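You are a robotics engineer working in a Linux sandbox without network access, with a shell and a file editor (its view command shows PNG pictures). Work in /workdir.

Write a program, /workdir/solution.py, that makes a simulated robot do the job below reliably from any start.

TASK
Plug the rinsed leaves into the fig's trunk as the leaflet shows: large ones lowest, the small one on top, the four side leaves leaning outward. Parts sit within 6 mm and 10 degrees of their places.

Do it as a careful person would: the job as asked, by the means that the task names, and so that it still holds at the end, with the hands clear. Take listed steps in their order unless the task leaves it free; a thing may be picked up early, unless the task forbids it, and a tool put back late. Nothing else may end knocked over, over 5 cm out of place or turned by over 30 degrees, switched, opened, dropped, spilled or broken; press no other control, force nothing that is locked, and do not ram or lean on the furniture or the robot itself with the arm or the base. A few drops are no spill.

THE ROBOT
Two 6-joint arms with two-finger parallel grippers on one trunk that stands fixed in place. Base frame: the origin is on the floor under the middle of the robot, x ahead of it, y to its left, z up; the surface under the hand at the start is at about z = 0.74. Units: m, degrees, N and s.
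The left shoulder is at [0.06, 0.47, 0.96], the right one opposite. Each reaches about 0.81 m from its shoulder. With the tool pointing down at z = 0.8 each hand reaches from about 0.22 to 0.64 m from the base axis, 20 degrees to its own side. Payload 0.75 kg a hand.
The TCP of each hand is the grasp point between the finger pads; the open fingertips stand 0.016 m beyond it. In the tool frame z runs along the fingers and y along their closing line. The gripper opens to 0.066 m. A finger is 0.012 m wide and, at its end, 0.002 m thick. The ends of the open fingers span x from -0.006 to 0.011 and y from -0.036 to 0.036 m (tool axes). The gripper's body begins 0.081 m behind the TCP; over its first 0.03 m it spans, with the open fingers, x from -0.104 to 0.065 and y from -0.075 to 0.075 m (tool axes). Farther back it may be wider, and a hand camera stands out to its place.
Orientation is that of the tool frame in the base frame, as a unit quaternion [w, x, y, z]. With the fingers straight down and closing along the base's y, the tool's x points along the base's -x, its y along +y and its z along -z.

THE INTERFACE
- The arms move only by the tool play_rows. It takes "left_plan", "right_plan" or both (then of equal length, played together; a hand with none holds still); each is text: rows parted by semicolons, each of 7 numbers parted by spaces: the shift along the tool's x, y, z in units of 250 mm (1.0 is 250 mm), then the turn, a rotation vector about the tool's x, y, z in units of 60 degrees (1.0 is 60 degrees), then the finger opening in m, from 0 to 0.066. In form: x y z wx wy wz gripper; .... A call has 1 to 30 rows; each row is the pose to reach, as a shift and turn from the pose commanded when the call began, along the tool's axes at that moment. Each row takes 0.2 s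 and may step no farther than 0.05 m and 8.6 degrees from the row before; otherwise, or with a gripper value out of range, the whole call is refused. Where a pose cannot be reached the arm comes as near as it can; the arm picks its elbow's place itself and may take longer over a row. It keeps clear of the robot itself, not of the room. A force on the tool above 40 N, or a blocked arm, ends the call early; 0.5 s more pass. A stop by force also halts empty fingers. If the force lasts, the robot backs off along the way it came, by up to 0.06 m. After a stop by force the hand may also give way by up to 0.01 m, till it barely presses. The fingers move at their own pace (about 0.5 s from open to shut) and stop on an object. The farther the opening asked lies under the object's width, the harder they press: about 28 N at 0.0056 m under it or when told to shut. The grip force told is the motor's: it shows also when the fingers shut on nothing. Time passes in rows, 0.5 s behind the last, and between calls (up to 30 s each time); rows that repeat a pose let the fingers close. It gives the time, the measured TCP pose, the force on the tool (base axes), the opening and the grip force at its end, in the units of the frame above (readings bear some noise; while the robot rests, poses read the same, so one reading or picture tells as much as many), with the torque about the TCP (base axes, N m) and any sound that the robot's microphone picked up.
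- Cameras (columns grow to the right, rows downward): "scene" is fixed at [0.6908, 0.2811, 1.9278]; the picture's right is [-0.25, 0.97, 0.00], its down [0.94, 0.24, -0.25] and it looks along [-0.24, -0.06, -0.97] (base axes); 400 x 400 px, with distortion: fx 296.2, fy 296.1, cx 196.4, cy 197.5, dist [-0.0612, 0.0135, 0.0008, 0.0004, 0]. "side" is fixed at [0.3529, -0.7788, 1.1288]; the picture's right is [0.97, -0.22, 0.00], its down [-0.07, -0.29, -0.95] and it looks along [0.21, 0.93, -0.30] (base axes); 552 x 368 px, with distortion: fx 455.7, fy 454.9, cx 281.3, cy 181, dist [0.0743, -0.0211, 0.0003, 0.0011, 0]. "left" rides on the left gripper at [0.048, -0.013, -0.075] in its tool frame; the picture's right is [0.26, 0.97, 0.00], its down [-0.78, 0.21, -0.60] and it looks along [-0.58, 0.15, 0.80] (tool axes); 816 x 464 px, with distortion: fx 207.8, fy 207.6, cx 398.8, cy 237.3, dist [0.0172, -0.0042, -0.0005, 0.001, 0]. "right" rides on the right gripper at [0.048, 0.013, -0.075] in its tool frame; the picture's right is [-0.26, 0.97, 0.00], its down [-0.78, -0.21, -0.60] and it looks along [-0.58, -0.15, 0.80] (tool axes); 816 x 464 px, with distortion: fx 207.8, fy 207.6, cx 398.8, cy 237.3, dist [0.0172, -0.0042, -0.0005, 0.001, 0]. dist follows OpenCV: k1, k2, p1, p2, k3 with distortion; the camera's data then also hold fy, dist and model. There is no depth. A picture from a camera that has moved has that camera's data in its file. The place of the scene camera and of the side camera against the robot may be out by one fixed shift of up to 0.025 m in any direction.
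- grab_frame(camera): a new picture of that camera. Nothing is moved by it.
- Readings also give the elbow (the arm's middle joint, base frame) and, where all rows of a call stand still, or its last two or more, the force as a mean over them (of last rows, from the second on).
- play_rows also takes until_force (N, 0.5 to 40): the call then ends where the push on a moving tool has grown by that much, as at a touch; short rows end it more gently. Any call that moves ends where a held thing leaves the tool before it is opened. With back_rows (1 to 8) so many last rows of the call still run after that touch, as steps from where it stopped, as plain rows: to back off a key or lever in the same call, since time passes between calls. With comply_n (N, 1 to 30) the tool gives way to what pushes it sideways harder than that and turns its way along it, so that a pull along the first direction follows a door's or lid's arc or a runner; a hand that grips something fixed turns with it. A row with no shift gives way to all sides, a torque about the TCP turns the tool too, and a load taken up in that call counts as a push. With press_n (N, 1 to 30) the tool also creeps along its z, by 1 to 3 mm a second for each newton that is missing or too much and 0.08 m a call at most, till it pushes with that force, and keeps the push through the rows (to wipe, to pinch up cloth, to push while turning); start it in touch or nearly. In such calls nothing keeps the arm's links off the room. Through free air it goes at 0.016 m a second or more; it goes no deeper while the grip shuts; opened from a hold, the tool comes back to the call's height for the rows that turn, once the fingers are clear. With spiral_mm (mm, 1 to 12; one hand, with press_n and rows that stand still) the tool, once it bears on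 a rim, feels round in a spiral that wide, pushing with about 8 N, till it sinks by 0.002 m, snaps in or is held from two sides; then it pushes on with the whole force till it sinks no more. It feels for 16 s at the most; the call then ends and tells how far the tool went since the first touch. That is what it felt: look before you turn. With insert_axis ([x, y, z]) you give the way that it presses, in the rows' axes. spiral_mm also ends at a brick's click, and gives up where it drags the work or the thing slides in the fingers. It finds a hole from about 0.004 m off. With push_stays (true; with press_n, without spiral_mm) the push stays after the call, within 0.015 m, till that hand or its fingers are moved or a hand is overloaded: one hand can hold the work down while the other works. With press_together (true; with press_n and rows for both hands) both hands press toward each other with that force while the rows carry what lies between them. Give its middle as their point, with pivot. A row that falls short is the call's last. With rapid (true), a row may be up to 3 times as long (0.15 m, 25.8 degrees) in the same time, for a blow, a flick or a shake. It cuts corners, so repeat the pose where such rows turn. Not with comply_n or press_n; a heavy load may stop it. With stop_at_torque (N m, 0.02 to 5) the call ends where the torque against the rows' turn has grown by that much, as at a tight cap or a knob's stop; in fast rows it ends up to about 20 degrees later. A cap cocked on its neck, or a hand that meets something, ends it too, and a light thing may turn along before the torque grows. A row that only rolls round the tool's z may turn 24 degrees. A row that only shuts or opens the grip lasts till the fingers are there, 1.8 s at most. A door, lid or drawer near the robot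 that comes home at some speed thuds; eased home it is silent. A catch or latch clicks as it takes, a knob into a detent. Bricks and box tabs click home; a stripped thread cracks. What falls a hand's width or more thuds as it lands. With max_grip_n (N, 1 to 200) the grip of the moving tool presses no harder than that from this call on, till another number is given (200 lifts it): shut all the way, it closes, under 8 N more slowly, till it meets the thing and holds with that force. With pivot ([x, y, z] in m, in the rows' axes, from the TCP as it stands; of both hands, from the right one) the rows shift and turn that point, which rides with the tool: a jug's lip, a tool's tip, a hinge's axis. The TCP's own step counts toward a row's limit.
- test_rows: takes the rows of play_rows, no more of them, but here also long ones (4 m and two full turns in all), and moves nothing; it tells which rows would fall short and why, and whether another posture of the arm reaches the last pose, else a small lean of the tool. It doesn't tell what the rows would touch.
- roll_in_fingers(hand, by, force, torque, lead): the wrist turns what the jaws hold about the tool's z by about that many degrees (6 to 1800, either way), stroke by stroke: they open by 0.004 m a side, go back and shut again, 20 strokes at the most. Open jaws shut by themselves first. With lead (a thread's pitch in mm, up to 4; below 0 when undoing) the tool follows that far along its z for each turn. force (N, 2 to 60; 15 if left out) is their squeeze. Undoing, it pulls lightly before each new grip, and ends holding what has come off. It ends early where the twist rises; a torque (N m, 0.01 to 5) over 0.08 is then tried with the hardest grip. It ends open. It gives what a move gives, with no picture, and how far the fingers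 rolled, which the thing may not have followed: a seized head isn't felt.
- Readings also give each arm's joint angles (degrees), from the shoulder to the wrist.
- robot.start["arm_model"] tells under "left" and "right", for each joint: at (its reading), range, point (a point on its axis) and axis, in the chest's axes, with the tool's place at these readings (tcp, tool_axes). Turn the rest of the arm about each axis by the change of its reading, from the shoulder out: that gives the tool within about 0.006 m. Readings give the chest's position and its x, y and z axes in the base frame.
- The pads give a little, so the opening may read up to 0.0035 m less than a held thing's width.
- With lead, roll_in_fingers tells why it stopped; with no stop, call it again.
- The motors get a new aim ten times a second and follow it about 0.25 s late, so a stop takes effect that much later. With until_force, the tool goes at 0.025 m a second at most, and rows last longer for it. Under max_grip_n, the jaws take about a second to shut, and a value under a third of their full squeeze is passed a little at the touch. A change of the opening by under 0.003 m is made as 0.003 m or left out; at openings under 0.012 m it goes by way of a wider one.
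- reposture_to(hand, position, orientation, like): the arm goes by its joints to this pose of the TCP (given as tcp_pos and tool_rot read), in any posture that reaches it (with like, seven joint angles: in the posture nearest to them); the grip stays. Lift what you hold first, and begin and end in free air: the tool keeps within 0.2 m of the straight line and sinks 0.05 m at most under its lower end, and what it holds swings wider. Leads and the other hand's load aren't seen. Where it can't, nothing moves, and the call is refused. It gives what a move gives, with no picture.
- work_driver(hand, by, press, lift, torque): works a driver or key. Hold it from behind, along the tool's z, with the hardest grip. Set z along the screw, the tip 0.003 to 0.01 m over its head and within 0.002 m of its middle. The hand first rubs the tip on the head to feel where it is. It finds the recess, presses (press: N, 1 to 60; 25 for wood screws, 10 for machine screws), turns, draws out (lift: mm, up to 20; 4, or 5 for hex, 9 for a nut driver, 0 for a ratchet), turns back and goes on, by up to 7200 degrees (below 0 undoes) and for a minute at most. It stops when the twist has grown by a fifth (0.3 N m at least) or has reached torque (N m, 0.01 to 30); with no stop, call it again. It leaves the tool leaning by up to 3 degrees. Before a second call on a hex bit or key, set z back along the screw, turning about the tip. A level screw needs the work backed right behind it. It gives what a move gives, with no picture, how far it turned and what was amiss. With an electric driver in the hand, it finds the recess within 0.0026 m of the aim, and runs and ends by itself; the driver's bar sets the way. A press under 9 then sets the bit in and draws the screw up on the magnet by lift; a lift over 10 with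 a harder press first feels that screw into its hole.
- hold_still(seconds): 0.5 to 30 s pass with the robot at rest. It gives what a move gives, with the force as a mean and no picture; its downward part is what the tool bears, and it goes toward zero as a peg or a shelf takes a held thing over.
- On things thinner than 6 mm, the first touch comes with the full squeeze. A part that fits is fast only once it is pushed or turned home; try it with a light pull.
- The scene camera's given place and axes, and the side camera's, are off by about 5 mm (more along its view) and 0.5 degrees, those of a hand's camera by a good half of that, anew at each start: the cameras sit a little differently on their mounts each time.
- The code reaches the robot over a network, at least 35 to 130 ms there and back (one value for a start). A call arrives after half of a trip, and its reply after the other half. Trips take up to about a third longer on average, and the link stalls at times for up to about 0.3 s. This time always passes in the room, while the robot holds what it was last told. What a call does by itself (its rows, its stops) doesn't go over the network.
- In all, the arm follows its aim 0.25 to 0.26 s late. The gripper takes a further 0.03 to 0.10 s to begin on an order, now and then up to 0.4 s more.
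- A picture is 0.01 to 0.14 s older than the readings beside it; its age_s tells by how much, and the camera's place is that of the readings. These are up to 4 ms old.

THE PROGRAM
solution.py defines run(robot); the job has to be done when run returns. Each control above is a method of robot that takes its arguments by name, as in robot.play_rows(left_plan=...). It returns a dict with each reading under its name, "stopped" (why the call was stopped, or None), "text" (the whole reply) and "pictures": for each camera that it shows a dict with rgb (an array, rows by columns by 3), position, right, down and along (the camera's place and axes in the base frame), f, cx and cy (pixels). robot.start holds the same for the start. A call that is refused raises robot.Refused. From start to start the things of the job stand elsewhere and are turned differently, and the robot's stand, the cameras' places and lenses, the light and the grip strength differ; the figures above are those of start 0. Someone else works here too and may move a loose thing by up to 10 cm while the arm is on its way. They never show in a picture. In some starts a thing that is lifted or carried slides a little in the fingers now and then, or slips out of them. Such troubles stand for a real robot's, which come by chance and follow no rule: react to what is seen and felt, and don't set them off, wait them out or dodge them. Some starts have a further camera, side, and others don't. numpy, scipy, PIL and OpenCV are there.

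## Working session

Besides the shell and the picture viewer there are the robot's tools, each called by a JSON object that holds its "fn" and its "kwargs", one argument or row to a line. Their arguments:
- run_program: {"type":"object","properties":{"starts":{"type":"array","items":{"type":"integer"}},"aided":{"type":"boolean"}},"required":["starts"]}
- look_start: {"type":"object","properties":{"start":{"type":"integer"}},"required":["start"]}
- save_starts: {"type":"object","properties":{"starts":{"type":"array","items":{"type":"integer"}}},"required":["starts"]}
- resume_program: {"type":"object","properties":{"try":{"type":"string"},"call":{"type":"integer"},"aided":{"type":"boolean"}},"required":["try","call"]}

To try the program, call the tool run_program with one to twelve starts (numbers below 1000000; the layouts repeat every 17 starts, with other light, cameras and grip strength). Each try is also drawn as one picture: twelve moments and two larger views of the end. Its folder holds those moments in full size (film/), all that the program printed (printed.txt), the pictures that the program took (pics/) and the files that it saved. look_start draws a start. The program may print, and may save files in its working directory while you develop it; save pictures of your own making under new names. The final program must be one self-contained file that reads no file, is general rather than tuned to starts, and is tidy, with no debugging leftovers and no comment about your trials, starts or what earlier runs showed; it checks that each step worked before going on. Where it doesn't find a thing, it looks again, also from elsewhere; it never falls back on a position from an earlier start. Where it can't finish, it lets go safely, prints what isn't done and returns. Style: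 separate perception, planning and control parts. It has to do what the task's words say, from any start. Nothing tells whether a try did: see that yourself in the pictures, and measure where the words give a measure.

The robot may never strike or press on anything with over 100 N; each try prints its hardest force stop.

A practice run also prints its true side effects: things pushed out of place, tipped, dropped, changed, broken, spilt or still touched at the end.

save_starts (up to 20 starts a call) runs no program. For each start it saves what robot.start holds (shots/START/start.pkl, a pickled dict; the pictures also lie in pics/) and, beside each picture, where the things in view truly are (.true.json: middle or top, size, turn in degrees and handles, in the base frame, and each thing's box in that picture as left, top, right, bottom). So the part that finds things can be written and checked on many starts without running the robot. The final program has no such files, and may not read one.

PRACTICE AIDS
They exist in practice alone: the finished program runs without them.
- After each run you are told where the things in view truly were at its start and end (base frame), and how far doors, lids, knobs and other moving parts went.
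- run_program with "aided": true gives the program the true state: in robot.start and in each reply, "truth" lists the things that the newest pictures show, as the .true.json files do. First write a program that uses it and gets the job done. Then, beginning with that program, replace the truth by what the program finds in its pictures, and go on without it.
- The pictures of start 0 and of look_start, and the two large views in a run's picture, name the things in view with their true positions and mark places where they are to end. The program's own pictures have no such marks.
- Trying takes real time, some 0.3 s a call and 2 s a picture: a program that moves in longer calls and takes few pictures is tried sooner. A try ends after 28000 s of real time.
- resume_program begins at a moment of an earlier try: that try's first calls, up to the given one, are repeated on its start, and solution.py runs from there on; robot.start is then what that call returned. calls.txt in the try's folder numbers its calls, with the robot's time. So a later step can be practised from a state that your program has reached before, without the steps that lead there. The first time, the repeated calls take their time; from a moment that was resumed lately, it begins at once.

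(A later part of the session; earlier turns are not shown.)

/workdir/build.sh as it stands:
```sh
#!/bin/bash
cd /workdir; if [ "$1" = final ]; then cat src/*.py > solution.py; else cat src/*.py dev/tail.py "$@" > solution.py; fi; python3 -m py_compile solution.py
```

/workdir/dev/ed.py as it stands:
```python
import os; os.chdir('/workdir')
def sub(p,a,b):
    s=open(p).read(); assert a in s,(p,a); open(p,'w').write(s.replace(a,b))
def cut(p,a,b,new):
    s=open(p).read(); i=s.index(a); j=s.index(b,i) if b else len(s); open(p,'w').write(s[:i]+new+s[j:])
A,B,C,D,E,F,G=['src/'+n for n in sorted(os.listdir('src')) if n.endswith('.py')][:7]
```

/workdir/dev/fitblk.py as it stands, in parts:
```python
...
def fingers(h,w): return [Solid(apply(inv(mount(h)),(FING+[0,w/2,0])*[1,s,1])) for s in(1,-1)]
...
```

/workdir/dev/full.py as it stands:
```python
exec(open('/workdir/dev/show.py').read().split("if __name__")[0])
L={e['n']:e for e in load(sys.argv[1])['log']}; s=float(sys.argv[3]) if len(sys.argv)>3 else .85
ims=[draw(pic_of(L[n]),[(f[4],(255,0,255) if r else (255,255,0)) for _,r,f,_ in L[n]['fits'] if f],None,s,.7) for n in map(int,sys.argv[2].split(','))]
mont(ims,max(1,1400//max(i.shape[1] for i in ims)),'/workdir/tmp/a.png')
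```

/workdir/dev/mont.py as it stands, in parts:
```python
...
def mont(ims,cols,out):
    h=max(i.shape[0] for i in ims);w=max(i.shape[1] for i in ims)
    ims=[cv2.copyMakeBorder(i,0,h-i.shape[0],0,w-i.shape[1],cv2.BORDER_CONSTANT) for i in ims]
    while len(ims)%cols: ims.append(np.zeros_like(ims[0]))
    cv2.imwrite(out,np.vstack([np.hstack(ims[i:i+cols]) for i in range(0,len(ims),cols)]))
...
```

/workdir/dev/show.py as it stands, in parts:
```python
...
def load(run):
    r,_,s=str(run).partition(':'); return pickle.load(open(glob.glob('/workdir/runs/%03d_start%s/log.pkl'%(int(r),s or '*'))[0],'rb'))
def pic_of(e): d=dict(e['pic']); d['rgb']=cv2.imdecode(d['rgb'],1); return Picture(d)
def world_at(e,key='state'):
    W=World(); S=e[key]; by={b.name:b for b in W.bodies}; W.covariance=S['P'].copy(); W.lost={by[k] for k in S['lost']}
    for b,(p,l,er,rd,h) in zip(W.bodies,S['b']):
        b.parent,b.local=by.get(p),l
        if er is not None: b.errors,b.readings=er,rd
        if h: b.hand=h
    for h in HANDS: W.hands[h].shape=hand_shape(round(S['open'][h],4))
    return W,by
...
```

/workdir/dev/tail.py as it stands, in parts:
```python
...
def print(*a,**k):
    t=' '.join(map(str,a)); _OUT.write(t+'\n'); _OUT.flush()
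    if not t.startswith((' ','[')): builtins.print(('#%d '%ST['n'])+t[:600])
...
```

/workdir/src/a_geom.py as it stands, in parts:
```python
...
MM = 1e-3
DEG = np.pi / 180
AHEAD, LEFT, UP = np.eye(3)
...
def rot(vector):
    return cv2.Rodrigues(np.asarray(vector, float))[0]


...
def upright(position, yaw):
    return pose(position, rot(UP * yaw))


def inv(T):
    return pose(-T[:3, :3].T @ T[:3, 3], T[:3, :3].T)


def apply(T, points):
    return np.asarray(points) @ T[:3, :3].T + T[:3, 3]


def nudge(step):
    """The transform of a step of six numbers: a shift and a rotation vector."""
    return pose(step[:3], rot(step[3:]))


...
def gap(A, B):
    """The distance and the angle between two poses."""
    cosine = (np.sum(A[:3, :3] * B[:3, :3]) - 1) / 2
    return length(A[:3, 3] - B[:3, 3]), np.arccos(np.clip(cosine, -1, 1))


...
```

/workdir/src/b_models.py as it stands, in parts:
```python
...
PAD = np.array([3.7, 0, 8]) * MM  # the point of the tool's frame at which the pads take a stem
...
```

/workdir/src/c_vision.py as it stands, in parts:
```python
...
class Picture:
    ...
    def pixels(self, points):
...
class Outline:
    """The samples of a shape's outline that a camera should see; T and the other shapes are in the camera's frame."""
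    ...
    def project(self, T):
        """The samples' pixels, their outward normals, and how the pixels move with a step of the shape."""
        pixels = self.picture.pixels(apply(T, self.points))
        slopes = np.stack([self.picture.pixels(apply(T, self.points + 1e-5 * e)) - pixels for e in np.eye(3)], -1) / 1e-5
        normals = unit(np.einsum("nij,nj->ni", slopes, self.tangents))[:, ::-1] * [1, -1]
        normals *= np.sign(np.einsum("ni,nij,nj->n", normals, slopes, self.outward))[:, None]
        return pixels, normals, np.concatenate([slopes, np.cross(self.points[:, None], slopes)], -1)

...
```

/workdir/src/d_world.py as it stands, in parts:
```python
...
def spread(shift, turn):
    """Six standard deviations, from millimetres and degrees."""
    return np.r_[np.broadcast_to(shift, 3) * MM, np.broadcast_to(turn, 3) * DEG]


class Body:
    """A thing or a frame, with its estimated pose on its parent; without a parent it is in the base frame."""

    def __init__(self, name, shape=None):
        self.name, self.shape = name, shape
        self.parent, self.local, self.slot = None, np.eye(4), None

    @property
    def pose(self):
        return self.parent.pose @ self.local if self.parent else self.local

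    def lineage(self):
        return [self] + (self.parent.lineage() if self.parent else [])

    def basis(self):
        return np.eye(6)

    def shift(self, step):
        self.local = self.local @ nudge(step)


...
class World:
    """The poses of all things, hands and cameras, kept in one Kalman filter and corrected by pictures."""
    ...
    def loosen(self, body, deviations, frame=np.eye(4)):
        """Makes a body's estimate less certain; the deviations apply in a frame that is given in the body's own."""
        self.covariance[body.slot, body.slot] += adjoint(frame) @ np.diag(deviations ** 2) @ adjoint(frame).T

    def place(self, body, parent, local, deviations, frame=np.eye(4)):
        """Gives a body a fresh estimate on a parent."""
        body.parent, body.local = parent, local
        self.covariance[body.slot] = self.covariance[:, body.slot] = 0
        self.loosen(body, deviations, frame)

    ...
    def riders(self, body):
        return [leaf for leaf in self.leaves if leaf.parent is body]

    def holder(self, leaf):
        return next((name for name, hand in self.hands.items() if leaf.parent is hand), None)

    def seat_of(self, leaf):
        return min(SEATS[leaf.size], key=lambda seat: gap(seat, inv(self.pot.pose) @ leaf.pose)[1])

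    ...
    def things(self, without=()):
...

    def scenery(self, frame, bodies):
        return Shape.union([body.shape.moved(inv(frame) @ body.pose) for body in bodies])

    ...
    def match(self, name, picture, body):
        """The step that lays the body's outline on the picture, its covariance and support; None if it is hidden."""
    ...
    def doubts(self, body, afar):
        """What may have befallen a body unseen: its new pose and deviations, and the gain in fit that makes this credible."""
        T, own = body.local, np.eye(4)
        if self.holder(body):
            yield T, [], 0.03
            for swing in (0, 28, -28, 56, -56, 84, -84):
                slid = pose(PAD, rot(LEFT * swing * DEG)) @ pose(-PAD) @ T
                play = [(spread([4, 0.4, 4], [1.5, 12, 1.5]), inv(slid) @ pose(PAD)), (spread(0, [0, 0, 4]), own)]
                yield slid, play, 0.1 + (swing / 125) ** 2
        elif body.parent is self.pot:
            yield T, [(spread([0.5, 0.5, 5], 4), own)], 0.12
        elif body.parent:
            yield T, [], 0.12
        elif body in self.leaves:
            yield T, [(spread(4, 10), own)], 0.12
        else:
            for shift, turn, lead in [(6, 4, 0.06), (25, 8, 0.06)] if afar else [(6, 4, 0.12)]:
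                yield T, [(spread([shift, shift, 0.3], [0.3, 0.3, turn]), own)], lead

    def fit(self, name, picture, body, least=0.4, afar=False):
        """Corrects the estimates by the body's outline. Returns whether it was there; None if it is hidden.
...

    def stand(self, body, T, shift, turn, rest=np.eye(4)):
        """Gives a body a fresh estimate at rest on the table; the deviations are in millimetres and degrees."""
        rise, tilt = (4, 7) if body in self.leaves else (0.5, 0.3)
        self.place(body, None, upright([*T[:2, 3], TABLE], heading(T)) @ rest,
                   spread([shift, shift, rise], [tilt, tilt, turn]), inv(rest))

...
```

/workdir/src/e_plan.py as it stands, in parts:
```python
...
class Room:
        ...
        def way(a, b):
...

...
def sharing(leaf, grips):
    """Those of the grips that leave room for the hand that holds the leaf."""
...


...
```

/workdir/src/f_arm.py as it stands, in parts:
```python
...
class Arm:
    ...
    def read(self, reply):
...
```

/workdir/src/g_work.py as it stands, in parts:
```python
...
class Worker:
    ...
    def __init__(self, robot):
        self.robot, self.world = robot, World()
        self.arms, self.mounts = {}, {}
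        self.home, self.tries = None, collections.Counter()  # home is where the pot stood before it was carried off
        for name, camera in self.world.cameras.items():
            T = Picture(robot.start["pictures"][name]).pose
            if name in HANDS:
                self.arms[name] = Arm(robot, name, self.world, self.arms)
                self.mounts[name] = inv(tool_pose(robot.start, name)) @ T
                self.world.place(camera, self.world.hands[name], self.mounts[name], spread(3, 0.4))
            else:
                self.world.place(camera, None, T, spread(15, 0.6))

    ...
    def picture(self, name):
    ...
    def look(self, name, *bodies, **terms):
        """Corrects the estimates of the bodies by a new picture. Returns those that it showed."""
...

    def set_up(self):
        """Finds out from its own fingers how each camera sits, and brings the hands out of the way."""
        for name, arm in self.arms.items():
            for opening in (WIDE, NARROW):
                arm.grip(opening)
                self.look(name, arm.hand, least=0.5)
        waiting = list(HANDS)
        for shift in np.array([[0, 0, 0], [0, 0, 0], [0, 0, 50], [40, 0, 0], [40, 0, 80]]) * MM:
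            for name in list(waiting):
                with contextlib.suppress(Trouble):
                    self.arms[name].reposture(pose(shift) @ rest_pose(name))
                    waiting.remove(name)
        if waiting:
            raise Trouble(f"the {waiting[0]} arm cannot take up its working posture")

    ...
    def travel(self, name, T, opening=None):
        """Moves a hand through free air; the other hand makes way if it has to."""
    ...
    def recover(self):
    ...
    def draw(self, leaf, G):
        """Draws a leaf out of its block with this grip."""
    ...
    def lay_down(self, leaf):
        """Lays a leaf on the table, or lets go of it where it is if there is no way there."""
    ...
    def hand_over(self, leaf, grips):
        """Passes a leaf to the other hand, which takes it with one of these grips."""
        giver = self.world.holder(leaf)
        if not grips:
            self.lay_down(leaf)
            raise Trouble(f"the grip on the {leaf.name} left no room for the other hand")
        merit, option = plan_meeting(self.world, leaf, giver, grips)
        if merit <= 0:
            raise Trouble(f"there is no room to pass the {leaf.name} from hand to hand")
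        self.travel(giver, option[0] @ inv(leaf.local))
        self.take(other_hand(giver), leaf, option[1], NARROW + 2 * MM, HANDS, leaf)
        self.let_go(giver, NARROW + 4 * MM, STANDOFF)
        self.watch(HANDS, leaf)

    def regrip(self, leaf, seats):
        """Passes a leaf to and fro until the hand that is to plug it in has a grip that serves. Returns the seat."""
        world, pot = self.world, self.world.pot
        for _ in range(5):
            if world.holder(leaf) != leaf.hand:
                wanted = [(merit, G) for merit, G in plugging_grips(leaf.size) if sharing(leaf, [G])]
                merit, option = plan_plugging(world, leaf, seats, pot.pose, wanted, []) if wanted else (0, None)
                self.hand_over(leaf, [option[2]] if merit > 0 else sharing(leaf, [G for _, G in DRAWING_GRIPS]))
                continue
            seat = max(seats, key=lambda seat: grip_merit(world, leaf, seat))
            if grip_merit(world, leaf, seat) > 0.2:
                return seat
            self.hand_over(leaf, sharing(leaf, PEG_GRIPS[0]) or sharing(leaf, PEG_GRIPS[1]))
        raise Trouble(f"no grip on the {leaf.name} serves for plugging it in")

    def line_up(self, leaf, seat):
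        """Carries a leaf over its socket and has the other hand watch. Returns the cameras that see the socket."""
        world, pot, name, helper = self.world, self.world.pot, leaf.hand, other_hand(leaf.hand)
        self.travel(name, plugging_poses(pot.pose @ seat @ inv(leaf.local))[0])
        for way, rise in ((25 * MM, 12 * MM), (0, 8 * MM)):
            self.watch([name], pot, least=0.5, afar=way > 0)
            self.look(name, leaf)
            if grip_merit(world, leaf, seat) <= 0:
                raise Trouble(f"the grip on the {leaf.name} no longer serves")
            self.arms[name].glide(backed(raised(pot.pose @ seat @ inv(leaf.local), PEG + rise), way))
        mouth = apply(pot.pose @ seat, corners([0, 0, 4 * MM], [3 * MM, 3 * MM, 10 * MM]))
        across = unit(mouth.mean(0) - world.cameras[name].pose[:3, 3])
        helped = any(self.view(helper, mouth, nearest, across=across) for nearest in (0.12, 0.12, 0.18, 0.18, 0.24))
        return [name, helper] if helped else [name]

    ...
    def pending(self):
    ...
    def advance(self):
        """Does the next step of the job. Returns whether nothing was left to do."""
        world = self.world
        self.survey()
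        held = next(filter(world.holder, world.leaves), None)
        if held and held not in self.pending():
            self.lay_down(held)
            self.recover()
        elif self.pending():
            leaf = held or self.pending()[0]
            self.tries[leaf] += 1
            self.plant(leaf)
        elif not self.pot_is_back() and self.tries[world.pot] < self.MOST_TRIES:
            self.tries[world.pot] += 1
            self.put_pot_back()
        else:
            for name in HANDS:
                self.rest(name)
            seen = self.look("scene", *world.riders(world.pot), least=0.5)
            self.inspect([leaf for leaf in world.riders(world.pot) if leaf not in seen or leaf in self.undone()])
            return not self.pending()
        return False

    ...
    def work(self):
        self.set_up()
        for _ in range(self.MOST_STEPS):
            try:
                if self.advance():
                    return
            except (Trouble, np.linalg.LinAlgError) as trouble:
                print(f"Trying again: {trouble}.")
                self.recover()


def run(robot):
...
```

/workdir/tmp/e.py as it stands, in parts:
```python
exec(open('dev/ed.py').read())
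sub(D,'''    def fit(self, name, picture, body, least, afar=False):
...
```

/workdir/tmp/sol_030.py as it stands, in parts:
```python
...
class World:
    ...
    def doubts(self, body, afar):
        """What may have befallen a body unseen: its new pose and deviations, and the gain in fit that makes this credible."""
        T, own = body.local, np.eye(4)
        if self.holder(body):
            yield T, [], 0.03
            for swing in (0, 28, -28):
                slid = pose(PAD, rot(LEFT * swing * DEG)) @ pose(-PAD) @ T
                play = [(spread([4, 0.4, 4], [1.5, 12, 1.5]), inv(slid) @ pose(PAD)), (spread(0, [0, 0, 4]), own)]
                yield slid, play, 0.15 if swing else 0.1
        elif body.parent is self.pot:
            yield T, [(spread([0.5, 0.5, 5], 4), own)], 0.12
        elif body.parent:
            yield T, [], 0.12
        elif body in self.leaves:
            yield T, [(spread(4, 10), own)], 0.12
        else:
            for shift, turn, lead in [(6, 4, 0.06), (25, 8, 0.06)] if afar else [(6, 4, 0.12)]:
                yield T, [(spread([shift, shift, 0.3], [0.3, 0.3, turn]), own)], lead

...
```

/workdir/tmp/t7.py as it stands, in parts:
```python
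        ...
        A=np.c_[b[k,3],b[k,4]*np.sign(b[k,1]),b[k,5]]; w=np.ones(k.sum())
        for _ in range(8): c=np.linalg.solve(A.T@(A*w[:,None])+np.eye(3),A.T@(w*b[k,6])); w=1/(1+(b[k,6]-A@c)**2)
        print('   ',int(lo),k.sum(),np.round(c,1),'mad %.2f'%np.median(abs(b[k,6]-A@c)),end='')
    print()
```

```bash
cd /workdir && cat > tmp/s2.py <<'EOF'
exec(open('/workdir/dev/show.py').read().split("if __name__")[0])
L={e['n']:e for e in load('30:54')['log']}
ims=[]
for n in (169,170,172,173,175,178):
    W,by=world_at(L[n]); leaf=W.riders(W.hands['right'])[0]; pic=pic_of(L[n]); name=L[n]['name']; T0=leaf.local; P=W.covariance.copy(); res=[]
    if name=='left': W.fit(name,pic,W.hands['right']); P=W.covariance.copy()
    for swing in range(-112,113,28):
        for tw in (0,25,-25,50,-50):
            W.covariance=P.copy(); leaf.local=slid=pose(PAD, rot(LEFT * swing * DEG)) @ pose(-PAD) @ T0@upright([0,0,0],tw*DEG)
            W.loosen(leaf,spread([4, 1, 4], [4, 12, 4]), inv(slid) @ pose(PAD)); W.loosen(leaf,spread(0,[0,0,12]))
            m=W.match(name,pic,leaf)
            if m: res.append((m[2],swing,tw,slid@nudge(m[0])))
    res.sort(key=lambda r:-r[0])
    for s,sw,tw,T in res[:4]:
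        d=inv(pose(PAD))@T@inv(T0)@pose(PAD)
        print(n,name,round(s,2),sw,tw,'stem in tool',T[:3,2],'leaf y in tool',T[:3,1],'pad',apply(inv(T),PAD)*1e3)
    leaf.local=res[0][3]; cam=W.cameras[name]; T=inv(cam.pose)@leaf.pose; o=Outline(pic,T,leaf.shape,W.scenery(cam.pose,W.things([leaf])))
    c=pic.pixels(T[:3,3]); ims.append(draw(pic,[(o.project(T)[0],(255,0,255))],(c[0]-110,max(0,c[1]-90),c[0]+120,max(0,c[1]-90)+180),2,.7))
mont(ims,3,'/workdir/tmp/a.png')
EOF
python3 tmp/s2.py
```

```text
169 left 0.92 84 -25 stem in tool [-0.69 -0.08  0.72] leaf y in tool [0.33 0.85 0.41] pad [-4.54 -3.78 14.88]
169 left 0.9 56 -25 stem in tool [-0.71 -0.07  0.7 ] leaf y in tool [0.33 0.84 0.42] pad [-6.08 -4.23 15.6 ]
169 left 0.9 84 -50 stem in tool [-0.72 -0.06  0.69] leaf y in tool [0.33 0.84 0.42] pad [-6.98 -4.57 16.23]
169 left 0.89 56 -50 stem in tool [-0.72 -0.06  0.69] leaf y in tool [0.34 0.84 0.43] pad [-6.89 -4.56 15.91]
170 right 0.9 84 -25 stem in tool [-0.74 -0.08  0.66] leaf y in tool [0.29 0.86 0.42] pad [-6.19 -3.61 15.25]
170 right 0.85 56 -25 stem in tool [-0.75 -0.07  0.65] leaf y in tool [0.29 0.86 0.43] pad [-6.8  -3.85 16.66]
170 right 0.69 84 -50 stem in tool [-0.72 -0.05  0.7 ] leaf y in tool [0.38 0.81 0.45] pad [-4.1  -3.78 13.53]
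170 right 0.61 84 0 stem in tool [-0.72 -0.06  0.69] leaf y in tool [0.32 0.85 0.41] pad [-2.1  -1.74 16.45]
172 left 0.89 56 -50 stem in tool [-0.72  0.03  0.7 ] leaf y in tool [0.44 0.8  0.41] pad [-6.54 -5.95 19.09]
172 left 0.82 56 -25 stem in tool [-0.75  0.03  0.66] leaf y in tool [0.39 0.83 0.41] pad [-2.48 -3.06 18.15]
172 left 0.81 84 -50 stem in tool [-0.68  0.01  0.74] leaf y in tool [0.42 0.83 0.37] pad [-3.42 -2.84 17.48]
172 left 0.66 84 -25 stem in tool [-0.68  0.    0.74] leaf y in tool [0.37 0.87 0.33] pad [-1.06 -1.9  16.74]
173 right 0.86 56 -25 stem in tool [-0.76 -0.    0.65] leaf y in tool [0.37 0.82 0.44] pad [-8.6  -5.81 21.68]
173 right 0.8 56 -50 stem in tool [-0.76 -0.    0.65] leaf y in tool [0.38 0.81 0.44] pad [-8.94 -6.07 20.59]
173 right 0.58 84 -25 stem in tool [-0.71 -0.04  0.7 ] leaf y in tool [0.37 0.83 0.41] pad [-3.79 -3.1  15.1 ]
173 right 0.57 84 -50 stem in tool [-0.7  -0.    0.71] leaf y in tool [0.44 0.78 0.44] pad [-5.52 -5.5  13.35]
175 left 0.84 56 -25 stem in tool [-0.73 -0.01  0.68] leaf y in tool [0.35 0.85 0.39] pad [-7.58 -3.98 19.87]
175 left 0.81 56 -50 stem in tool [-0.73  0.01  0.69] leaf y in tool [0.38 0.84 0.39] pad [-7.71 -4.34 19.68]
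175 left 0.8 84 -25 stem in tool [-0.69  0.02  0.73] leaf y in tool [0.4  0.85 0.35] pad [-7.18 -3.6  20.37]
175 left 0.76 56 0 stem in tool [-0.73 -0.01  0.68] leaf y in tool [0.33 0.87 0.37] pad [-7.29 -3.49 20.07]
178 left 0.94 56 -25 stem in tool [-0.75  0.02  0.67] leaf y in tool [0.39 0.82 0.42] pad [-7.2  -3.34 21.25]
178 left 0.92 84 -25 stem in tool [-0.72  0.03  0.69] leaf y in tool [0.41 0.82 0.4 ] pad [-6.54 -2.8  21.76]
178 left 0.91 84 -50 stem in tool [-0.69  0.03  0.72] leaf y in tool [0.41 0.84 0.36] pad [-4.83 -0.56 20.42]
178 left 0.9 56 -50 stem in tool [-0.72  0.03  0.69] leaf y in tool [0.42 0.82 0.4 ] pad [-6.08 -2.41 21.13]
```

View /workdir/tmp/a.png

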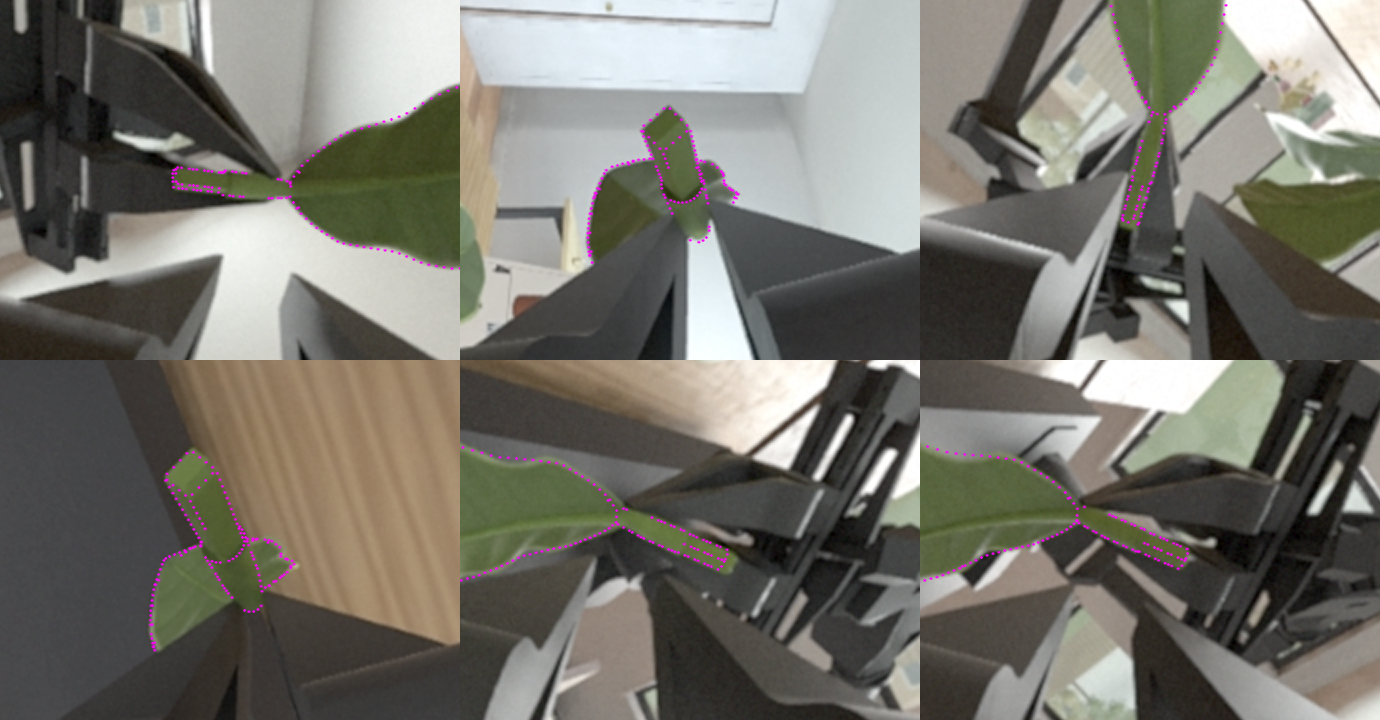

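```bash
cd /workdir && cat > tmp/s3.py <<'EOF'
exec(open('/workdir/dev/show.py').read().split("if __name__")[0])
names=[b.name for b in World().bodies]; out=[]; sup=[]
for f in sorted(glob.glob('runs/030_*/log.pkl')+glob.glob('runs/025_*/log.pkl')):
    for e in pickle.load(open(f,'rb'))['log']:
        for nm,r,ff,_ in e['fits']:
            if 'leaf' in nm and e['state']['b'][names.index(nm)][0]==e['name']+' hand':
                sup.append(ff[1] if ff else -1)
                if not r: out.append((f[5:16],e['n'],nm[:6],r,ff and round(ff[1],2)))
print(len(sup),np.histogram(sup,[-1,0,.3,.4,.5,.6,.7,.8,.9,1.01])[0]); print(out)
EOF
python3 tmp/s3.py
```

```text
1785 [  0   4   8   2   8  41 152 732 838]
[('025_start29', 165, 'medium', False, np.float64(0.37)), ('025_start32', 174, 'medium', False, np.float64(0.37)), ('025_start32', 176, 'medium', False, np.float64(0.35)), ('025_start32', 178, 'medium', False, np.float64(0.38)), ('030_start54', 170, 'medium', False, np.float64(0.12)), ('030_start54', 173, 'medium', False, np.float64(0.15)), ('030_start54', 176, 'medium', False, np.float64(0.16)), ('030_start54', 179, 'medium', False, np.float64(0.2))]
```

```bash
cd /workdir && python3 - <<'EOF'
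exec(open('dev/ed.py').read())
sub(D,"""            for swing in (0, 28, -28, 56, -56, 84, -84):
                slid = pose(PAD, rot(LEFT * swing * DEG)) @ pose(-PAD) @ T
                play = [(spread([4, 0.4, 4], [1.5, 12, 1.5]), inv(slid) @ pose(PAD)), (spread(0, [0, 0, 4]), own)]
                yield slid, play, 0.1 + (swing / 125) ** 2
""","""            for swing in (0, 28, -28):
                slid = swung(T, swing)
                play = [(spread([4, 0.4, 4], [1.5, 12, 1.5]), inv(slid) @ pose(PAD)), (spread(0, [0, 0, 4]), own)]
                yield slid, play, 0.15 if swing else 0.1
""")
sub(D,'''class Body:
''','''def swung(T, swing, roll=0):
    """The pose T of a held leaf after it has swung about the pads and rolled about its stem; in degrees."""
    return pose(PAD, rot(LEFT * swing * DEG)) @ pose(-PAD) @ T @ upright([0, 0, 0], roll * DEG)


class Body:
''')
sub(D,'''    def stand(self, body, T, shift''','''    def seek_in_hand(self, name, picture, leaf):
        """Searches for a held leaf that has slid far in the fingers. Returns whether it was found."""
        def suppose(T):
            self.place(leaf, leaf.parent, T, spread([4, 1, 4], [4, 12, 4]), inv(T) @ pose(PAD))
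            self.loosen(leaf, spread(0, [0, 0, 12]))
            return (self.match(name, picture, leaf) or [0])[-1]

        before = self.covariance.copy(), leaf.local
        guesses = [swung(leaf.local, swing, roll) for swing in range(-84, 85, 28) for roll in range(-50, 51, 25)]
        suppose(max(guesses, key=suppose))
        if not (found := self.fit(name, picture, leaf, 0.75)):
            self.covariance, leaf.local = before
        return bool(found)

    def stand(self, body, T, shift''')
sub(G,'''    def set_up(self):''','''    def check_hold(self, leaf):
        """Looks how a leaf sits in the fingers, since it may have slid on the way."""
        name = self.world.holder(leaf)
        if self.world.fit(name, picture := self.picture(name), leaf) is False:
            self.world.seek_in_hand(name, picture, leaf)

    def set_up(self):''')
sub(G,'''        self.travel(giver, option[0] @ inv(leaf.local))
''','''        self.travel(giver, option[0] @ inv(leaf.local))
        self.check_hold(leaf)
        if gap(option[0], leaf.pose)[1] > 20 * DEG or not sharing(leaf, [option[1]]):
            return
''')
sub(G,'''"""Passes a leaf to the other hand, which takes it with one of these grips."""''','''"""Passes a leaf to the other hand, which takes it with one of these grips unless it has slid on the way."""''')
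sub(G,"        for _ in range(5):\n            if world.holder(leaf) != leaf.hand:","        for _ in range(8):\n            if world.holder(leaf) != leaf.hand:")
sub(G,"""            self.look(name, leaf)
            if grip_merit""","""            self.check_hold(leaf)
            if grip_merit""")
sub(G,"""        if held and held not in self.pending():
            self.lay_down(held)
""","""        if held and (held not in self.pending() or self.setbacks >= 3):
            self.lay_down(held)
""")
sub(G,"""                if self.advance():
                    return
""","""                if self.advance():
                    return
                self.setbacks = 0
""")
sub(G,"""                print(f"Trying again: {trouble}.")
                self.recover()
""","""                print(f"Trying again: {trouble}.")
                self.setbacks += 1
                self.recover()
""")
sub(G,"""        self.home, self.tries = None, collections.Counter()  # home is where the pot stood before it was carried off
""","""        self.home = None  # where the pot stood before it was carried off
        self.tries, self.setbacks = collections.Counter(), 0  # for each thing; failed steps in a row
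""")
EOF
./build.sh; cat > tmp/s1.py <<'EOF'
exec(open('/workdir/dev/show.py').read().split("if __name__")[0])
ims=[]
for run,ns in (('30:54',(170,173,176,179)),('25:29',(165,)),('25:32',(174,176,178))):
  L={e['n']:e for e in load(run)['log']}
  for n in ns:
    W,by=world_at(L[n]); name=L[n]['name']; leaf=W.riders(W.hands[name])[0]; T0=leaf.local; pic=pic_of(L[n])
    t=time.time(); r=W.seek_in_hand(name,pic,leaf); G=inv(leaf.local)
    print(n,name,r,'moved',np.array(gap(T0,leaf.local))/[MM,DEG],'pad',np.round(apply(G,PAD)*1e3,1),round(time.time()-t,1), W.match(name,pic,leaf)[2])
    cam=W.cameras[name]; T=inv(cam.pose)@leaf.pose; o=Outline(pic,T,leaf.shape,W.scenery(cam.pose,W.things([leaf])))
    ims.append(draw(pic,[(o.project(T)[0],(255,0,255))],(320,100,490,340),2,.7))
mont(ims,4,'/workdir/tmp/a.png')
EOF
python3 tmp/s1.py
```

```text
170 right True moved [11.63 73.93] pad [-6.3 -3.8 14.8] 2.0 0.9285714285714285
173 right True moved [16.97 74.16] pad [-8.1 -6.3 21.3] 1.9 0.8847117794486214
176 right True moved [18.11 73.37] pad [-8.1 -5.9 22.4] 1.8 0.9371859296482414
179 right True moved [18.88 73.63] pad [-7.4 -5.8 23.1] 1.8 0.9296116504854369
165 left False moved [0. 0.] pad [  0.5  -0.5 -12.7] 2.0 0.348314606741573
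174 left False moved [0. 0.] pad [ -1.3   0.2 -10.6] 1.9 0.40845070422535223
176 left False moved [0. 0.] pad [ -1.    0.3 -10.1] 1.8 0.3891402714932129
178 left False moved [0. 0.] pad [ -1.    0.3 -10.1] 1.9 0.37378640776699024
```

View /workdir/tmp/a.png

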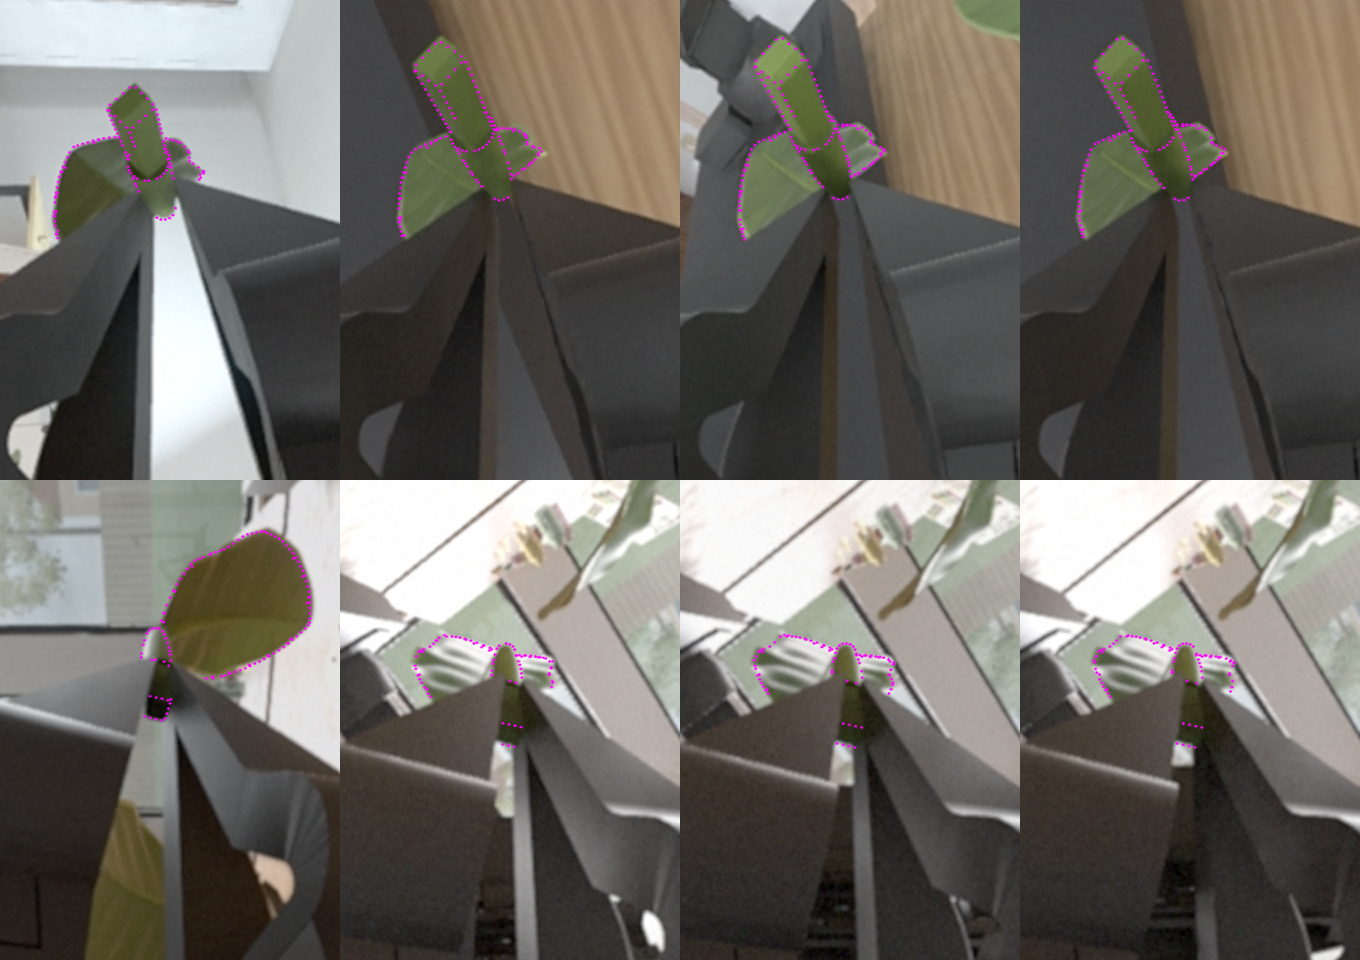

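```bash
cd /workdir && python3 - <<'EOF'
exec(open('dev/ed.py').read())
sub(G,"""                self.setbacks += 1
                self.recover()
""","""                self.recover()
                self.setbacks = self.setbacks + 1 if self.world.held() else 0
""")
sub(G,"# for each thing; failed steps in a row","# for each thing; steps in a row that failed with a leaf in hand")
sub(G,"held = next(filter(world.holder, world.leaves), None)","held = world.held()")
sub(D,'''    def seat_of(self, leaf):''','''    def held(self):
        return next(filter(self.holder, self.leaves), None)

    def seat_of(self, leaf):''')
EOF
./build.sh; for f in $(grep -l 'left the tool' runs/0*/trace.txt); do echo == $f; grep -B4 '!!.*left the tool' $f | grep -v '^    ' | sed 's/left_ft.*right_tcp_pos/R/; s/right_ft.*//; s/; the commanded.*| t/ t/' | cut -c1-190 | grep -v '#'; done; for s in 46 47; do echo; echo == $s; grep 'DROP\|Trying\|undone' runs/029_start$s/trace.txt | cut -c1-130 | uniq -c; done
```

```text
== runs/027_start35/trace.txt
[c208 t335 r368 cpu47] plant large leaf of the short block
[c208 t335 r369 cpu48] hand_over large leaf of the short block
 [c208 t335 r369 cpu48] travel left
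   !! 209 stopped in row 6 (left hand): the held thing left the tool t: 340.0 left_tcp_pos: [0.3991, -0.0906, 0.841] left_tool_rot: [0.273, 0.835, -0.025, 0.478] R: [0.4251, -0.2318, 0.8465]
== runs/028_start39/trace.txt
[c50 t98 r125 cpu22] hand_over large leaf of the long block
 [c50 t98 r125 cpu23] travel left
   !! 51 stopped in row 6 (left hand): the held thing left the tool t: 101.3 left_tcp_pos: [0.4457, 0.0897, 0.8638] left_tool_rot: [0.442, -0.364, 0.819, -0.049] R: [0.4668, -0.1009, 0.9295]
== runs/028_start43/trace.txt
[c48 t96 r126 cpu24] hand_over large leaf of the long block
 [c48 t96 r127 cpu25] travel left
 [c48 t96 r127 cpu25] rest right
   !! 50 stopped in row 6 (left hand): the held thing left the tool t: 105.1 left_tcp_pos: [0.5362, 0.1501, 0.8554] left_tool_rot: [0.518, 0.017, 0.851, -0.089] R: [0.262, -0.2221, 1.0844] r
--
[c718 t1092 r1198 cpu149] hand_over medium leaf of the long block
 [c718 t1092 r1199 cpu149] travel right
 [c718 t1092 r1199 cpu149] rest left
   !! 721 stopped in row 9 (right hand): the held thing left the tool t: 1103.8 left_tcp_pos: [0.2728, 0.2184, 1.0742] left_tool_rot: [0.461, 0.565, 0.536, -0.425] R: [0.2949, -0.06, 0.9793]
== runs/029_start47/trace.txt
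   !! 660 stopped in row 19 (right hand): the held thing left the tool t: 1083.9 left_tcp_pos: [0.2697, 0.2205, 1.0755]  R: [0.6024, -0.0176, 0.9368]  
--
   !! 687 stopped in row 14 (right hand): the held thing left the tool t: 1130.4 left_tcp_pos: [0.2697, 0.2204, 1.0754]  R: [0.6316, -0.0334, 0.9449]  
== runs/030_start52/trace.txt
[c148 t227 r434 cpu40] hand_over large leaf of the short block
 [c148 t227 r434 cpu40] travel right
   !! 149 stopped in row 6 (right hand): the held thing left the tool t: 230.5 left_tcp_pos: [0.4596, 0.0387, 0.8799]  R: [0.443, -0.2488, 0.871]  
== runs/030_start54/trace.txt
 [c426 t694 r1326 cpu92] withdraw left
 [c426 t694 r1326 cpu92] rest left
 [c428 t699 r1331 cpu92] withdraw right
 [c428 t699 r1331 cpu92] rest right
   !! 429 stopped in row 20 (right hand): the held thing left the tool t: 703.7 left_tcp_pos: [0.2686, 0.2195, 1.079]  R: [0.2751, -0.1947, 1.0699]  
== runs/030_start57/trace.txt
[c276 t408 r835 cpu66] hand_over medium leaf of the long block
 [c276 t408 r835 cpu67] travel right
   !! 277 stopped in row 15 (right hand): the held thing left the tool t: 413.1 left_tcp_pos: [0.296, 0.0798, 0.931]  R: [0.3586, 0.0443, 0.9312]  

== 46
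      1 DROP large leaf of the long block [ 0.37 -0.02  0.89]
      1 Trying again: slipped out.
      1 Trying again: the large leaf of the long block is not where it was expected.
      1 Trying again: the large leaf of the long block lies out of reach.
      1 Trying again: the large leaf of the long block is not where it was expected.
      1 Trying again: the large leaf of the long block lies out of reach.
      1 Trying again: the large leaf of the long block is not where it was expected.
      1 DROP large leaf of the short block [ 0.42 -0.19  0.82]
      1 Trying again: slipped out.
      1 Trying again: there is no free way back for the right arm.
      1 DROP medium leaf of the long block [0.31 0.06 1.  ]
      1 Trying again: slipped out.
      1 Trying again: the medium leaf of the long block lies out of reach.
      1 Trying again: the left arm was stopped: it fell short.
      1 Trying again: the medium leaf of the long block lies out of reach.
      1 Trying again: the left arm was stopped: it fell short.
      1 DROP medium leaf of the short block [ 0.32 -0.02  1.02]
      1 Trying again: slipped out.
      2 Trying again: the medium leaf of the short block is not where it was expected.
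      1 Trying again: the left arm is being held back.
      1 Trying again: the medium leaf of the short block is not where it was expected.
      1 Trying again: the long block is not where it was expected.
      1 DROP small leaf of the long block [0.51 0.08 0.87]
      1 Trying again: slipped out.
      3 Trying again: the small leaf of the long block is not where it was expected.
      1 undone ['large leaf of the long block', 'medium leaf of the long block', 'medium leaf of the short block', 'small leaf of the long

== 47
      1 DROP large leaf of the long block [0.44 0.06 0.85]
      1 Trying again: slipped out.
      1 Trying again: the large leaf of the long block is not where it was expected.
      1 DROP large leaf of the short block [ 0.55 -0.28  0.86]
      1 Trying again: slipped out.
      5 Trying again: the large leaf of the short block lies out of reach.
      1 DROP medium leaf of the long block [0.29 0.04 0.91]
      1 Trying again: slipped out.
      1 DROP medium leaf of the short block [ 0.33 -0.    0.97]
      1 Trying again: slipped out.
      2 Trying again: the right arm was stopped: it fell short.
      1 Trying again: the right arm was stopped: stopped in row 1 (right hand): the arm was blocked (hand on something outside); the comma
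      1 Trying again: the right arm was stopped: it fell short.
      1 Trying again: the medium leaf of the short block lies out of reach.
      1 DROP small leaf of the long block [0.48 0.19 0.83]
      1 Trying again: slipped out.
      3 Trying again: the small leaf of the long block lies out of reach.
      1 Trying again: the left arm was stopped: it fell short.
      1 Trying again: the small leaf of the long block is not where it was expected.
      1 Trying again: the right arm was stopped: stopped in row 19 (right hand): the held thing left the tool; the commanded pose is now t
      1 Trying again: the right arm was stopped: stopped in row 14 (right hand): the held thing left the tool; the commanded pose is now t
      1 undone ['large leaf of the short block', 'medium leaf of the short block', 'small leaf of the long block'] back True [24. 17.] END
```

```bash
cd /workdir && python3 - <<'EOF'
import cv2,numpy as np
ims=[cv2.imread(f'runs/029_start{s}/film.png')[600:1000,120:520] for s in (46,47)]
cv2.imwrite('tmp/a.png',np.hstack([cv2.resize(i,None,fx=1.7,fy=1.7,interpolation=cv2.INTER_CUBIC) for i in ims]))
EOF
grep -A22 'DROP large leaf of the long' runs/029_start46/trace.txt | grep -v 'rest\|withdraw' | cut -c1-120;  awk '/DROP large leaf of the long/{f=1} /DROP large leaf of the short/{f=0} f' runs/029_start46/trace.txt | grep 'large leaf :\|Trying' | cut -c1-110
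```

```text
DROP large leaf of the long block [ 0.37 -0.02  0.89]
    grip l 0.026000000000000002 -> 0.0263
    grip l 0 -> 0.0
Trying again: slipped out.
[c91 t163 r182 cpu30] recover 
    grip l 0.016 -> 0.0158
[c97 t175 r187 cpu30] survey 
   #38 s sees pot: True n115 s0.76 m1 [-0.7  1.9  0.2 -0.2 -0.   0. ]
   #38 s sees long block: True n186 s0.83 m12 [-0.6 -3.6 -0.3  0.   0.1 -0.1]
   #38 s sees short block: True n198 s0.88 m16 [-0.3 -3.9  1.5  0.1  0.1 -0. ]
[c98 t175 r188 cpu31] plant large leaf of the long block
[c98 t175 r188 cpu31] pick_up large leaf of the long block
[c99 t175 r189 cpu31] search large leaf of the long block
 [c99 t175 r189 cpu31] view left
   #40 l sees large leaf : True n103 s0.64 m1 [-4.3 -5.7  4.8 -4.9  2.1  4.1]
Trying again: slipped out.
   #40 l sees large leaf : True n103 s0.64 m1 [-4.3 -5.7  4.8 -4.9  2.1  4.1]
   #41 l sees large leaf : False n114 s0.31 m11 [ -4.3 -24.3  16.9   2.5   3.4   2.8]
Trying again: the large leaf of the long block is not where it was expected.
   #44 l sees large leaf : False n131 s0.52 m1 [ 7.5  6.6 -9.1  1.5 -4.8 -2.2]
   #44 l sees large leaf : True n49 s0.71 WIDE(0.57) m1 [  0.9   4.7  -4.9   8.7  -5.7 -10.5]
Trying again: the large leaf of the long block lies out of reach.
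   #47 l sees large leaf : True n137 s0.76 m9 [ 21.7  18.6  19.7   0.2 -12.9 -14.1]
   #48 l sees large leaf : False n130 s0.11 m14 [-44.4  53.6  -9.8   6.    4.4  -2.9]
Trying again: the large leaf of the long block is not where it was expected.
   #51 l sees large leaf : False n125 s0.38 m5 [32.7 -7.8  0.5 -7.2 -8.4 15.4]
   #51 l sees large leaf : True n28 s0.77 m3 [20.5 11.5 -0.  -5.3  7.3  8.1]
Trying again: the large leaf of the long block lies out of reach.
   #54 l sees large leaf : True n135 s0.71 m6 [-12.8 -26.2 -29.6  -3.1  -9.2  11.4]
   #55 l sees large leaf : False n146 s0.05 m11 [  2.8  27.8 -58.7   7.4  -0.5  -4.6]
Trying again: the large leaf of the long block is not where it was expected.
   #62 r sees large leaf : True n85 s0.80 m1 [ 0.3 -0.4  1.4 -0.2  0.1 -0.2]
```

View /workdir/tmp/a.png

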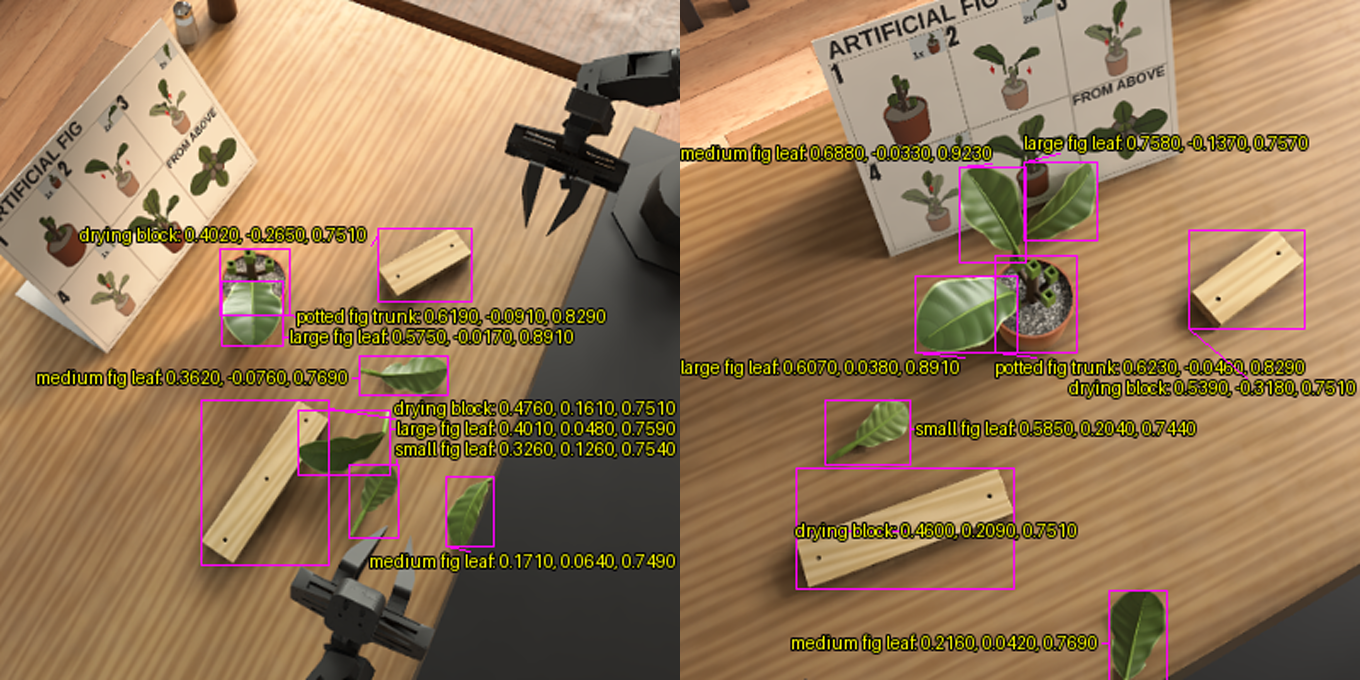

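```bash
cd /workdir && python3 dev/full.py 29:46 40,41,44,47,48,54 .8; grep -n 'medium leaf:\|small leaf :\|Trying\|DROP' runs/029_start46/trace.txt | awk '/DROP medium leaf of the short/{f=1} f' | cut -c1-110 | head -50
```

```text
776:DROP medium leaf of the short block [ 0.32 -0.02  1.02]
779:Trying again: slipped out.
798:   #180 r sees medium leaf: False n50 s0.61 m1 [-2.8 16.3  1.   3.9  0.   2.3]
799:   #180 r sees medium leaf: True n37 s0.70 m4 [ 59.8  -1.6 -29.8  -0.8  -6.1  -0.3]
802:   #181 l sees medium leaf: False n23 s0.00 m0 [ 0.  0. -0.  0. -0. -0.]
803:Trying again: the medium leaf of the short block is not where it was expected.
821:   #184 r sees medium leaf: True n43 s0.64 m1 [-1.7  0.5  9.3 -3.1  7.9  5.9]
824:   #185 l sees medium leaf: False n140 s0.08 m14 [-2.9 -8.4 67.7 -3.6 -8.3  0.3]
825:Trying again: the medium leaf of the short block is not where it was expected.
843:   #188 r sees medium leaf: True n176 s0.93 m7 [-26.8  24.8 -34.8  15.9   1.2 -14.3]
846:   #189 r sees medium leaf: True n151 s0.91 m3 [ -7.7 -12.7 -19.7  -1.7  -5.4   2.6]
848:   #190 r sees medium leaf: True n122 s0.93 m1 [-1.1 -0.3 -1.8 -0.3  0.4  0.5]
850:   #191 r sees medium leaf: True n131 s0.93 m1 [ 0.1  0.2 -1.1  0.  -0.2  0.1]
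852:   #192 r sees medium leaf: True n131 s0.90 m1 [-0.9 -0.1  0.6 -0.   0.3  0.1]
855:   #193 r sees medium leaf: True n83 s0.86 WIDE(0.81) m1 [-1.1  0.4 -1.2  0.1 -1.3  1.8]
866:   #195 l sees medium leaf: False n120 s0.41 m8 [  4.4 -39.5  -8.   -3.4   1.    5.6]
868:   #196 r sees medium leaf: True n78 s0.96 m0 [-0.  -0.   0.  -0.  -0.2  0. ]
873:   #197 l sees medium leaf: False n57 s0.34 m2 [ 2.7 -4.5 -0.7  0.6 -0.3  0.1]
875:   #198 r sees medium leaf: True n78 s0.93 WIDE(0.29) m3 [-1.3 -0.7 -0.7 -2.4 -3.6 -0.3]
880:   #199 l sees medium leaf: True n57 s0.71 m7 [ 5.5  6.5  1.4 -0.9  1.3 -0.2]
882:   #200 r sees medium leaf: False n79 s0.21 m0 [-0.1  0.1 -0.1  0.  -0.   0.1]
887:   #201 l sees medium leaf: True n76 s0.64 WIDE(0.40) m5 [-3.7 -5.7  1.1 -1.7 15.1  1.1]
889:   #202 r sees medium leaf: True n91 s0.44 m2 [ 3.5 -0.2 -1.8 -0.8 -3.7 -1.2]
892:Trying again: the left arm is being held back.
913:   #204 l sees medium leaf: False n66 s0.36 m3 [-7.1 15.2  4.9  2.9  4.  -2.4]
915:   #205 r sees medium leaf: False n94 s0.41 m1 [ 0.1  0.2 -0.1  0.3  0.4 -0.2]
917:Trying again: the medium leaf of the short block is not where it was expected.
954:Trying again: the long block is not where it was expected.
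984:   #214 l sees small leaf : True n127 s0.64 m2 [-0.5 -1.3  0.  -0.2 -0.3 -2.9]
988:DROP small leaf of the long block [0.51 0.08 0.87]
991:Trying again: slipped out.
1010:   #217 l sees small leaf : True n186 s0.86 m2 [10.8  6.6 -7.8  4.5 -1.4  2.3]
1013:   #218 l sees small leaf : True n95 s0.73 m1 [-4.1  0.6 -0.2 -0.8 -1.   0.3]
1015:   #219 l sees small leaf : True n101 s0.75 m1 [-0.1  1.1  1.5 -0.1  0.1  0.1]
1017:   #220 l sees small leaf : True n109 s0.67 m0 [-0.5  0.5  0.6 -0.   0.1 -0.1]
1019:   #221 l sees small leaf : True n107 s0.64 m0 [-0.2  0.4  0.3  0.1  0.  -0.1]
1021:   #222 l sees small leaf : True n106 s0.64 m0 [ 0.   0.   0.2 -0.1  0.  -0.1]
1024:   #223 l sees small leaf : True n46 s0.55 m0 [-0.1 -0.5  0.1 -0.4  1.6 -0.1]
1035:   #225 l sees small leaf : True n36 s0.84 m0 [-0.1  0.   0.5 -0.3  0.   1. ]
1037:   #226 r sees small leaf : True n169 s0.65 WIDE(0.57) m10 [ 13.9  10.9 -11.4   5.6   9.2   9.1]
1042:   #227 l sees small leaf : True n53 s0.78 WIDE(0.34) m2 [ 3.3 -0.2 -0.3  1.2 16.7  0.3]
1044:   #228 r sees small leaf : True n87 s0.52 m2 [-4.4  0.5 -1.1 -0.1  2.1  0.2]
1049:   #229 l sees small leaf : False n93 s0.18 m0 [ 0.1  0.1 -0.2  0.  -0.1  0. ]
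1051:   #230 r sees small leaf : False n114 s0.19 m4 [-5.6  3.5  2.5 -0.5  0.1 -0.8]
1053:Trying again: the small leaf of the long block is not where it was expected.
1076:   #232 l sees small leaf : False n50 s0.26 m0 [-0.   0.   0.2 -0.1  0.1  0.1]
1078:   #233 r sees small leaf : False n80 s0.27 m7 [ 30.3 -25.1  10.8  -2.   -1.3   2.3]
1080:Trying again: the small leaf of the long block is not where it was expected.
1099:   #235 l sees small leaf : False n48 s0.31 m0 [-0.1  0.1  0.2  0.1 -0.   0.1]
1101:   #236 r sees small leaf : False n162 s0.24 m10 [-18.5  23.5 -26.4   3.    0.7  -2.5]
```

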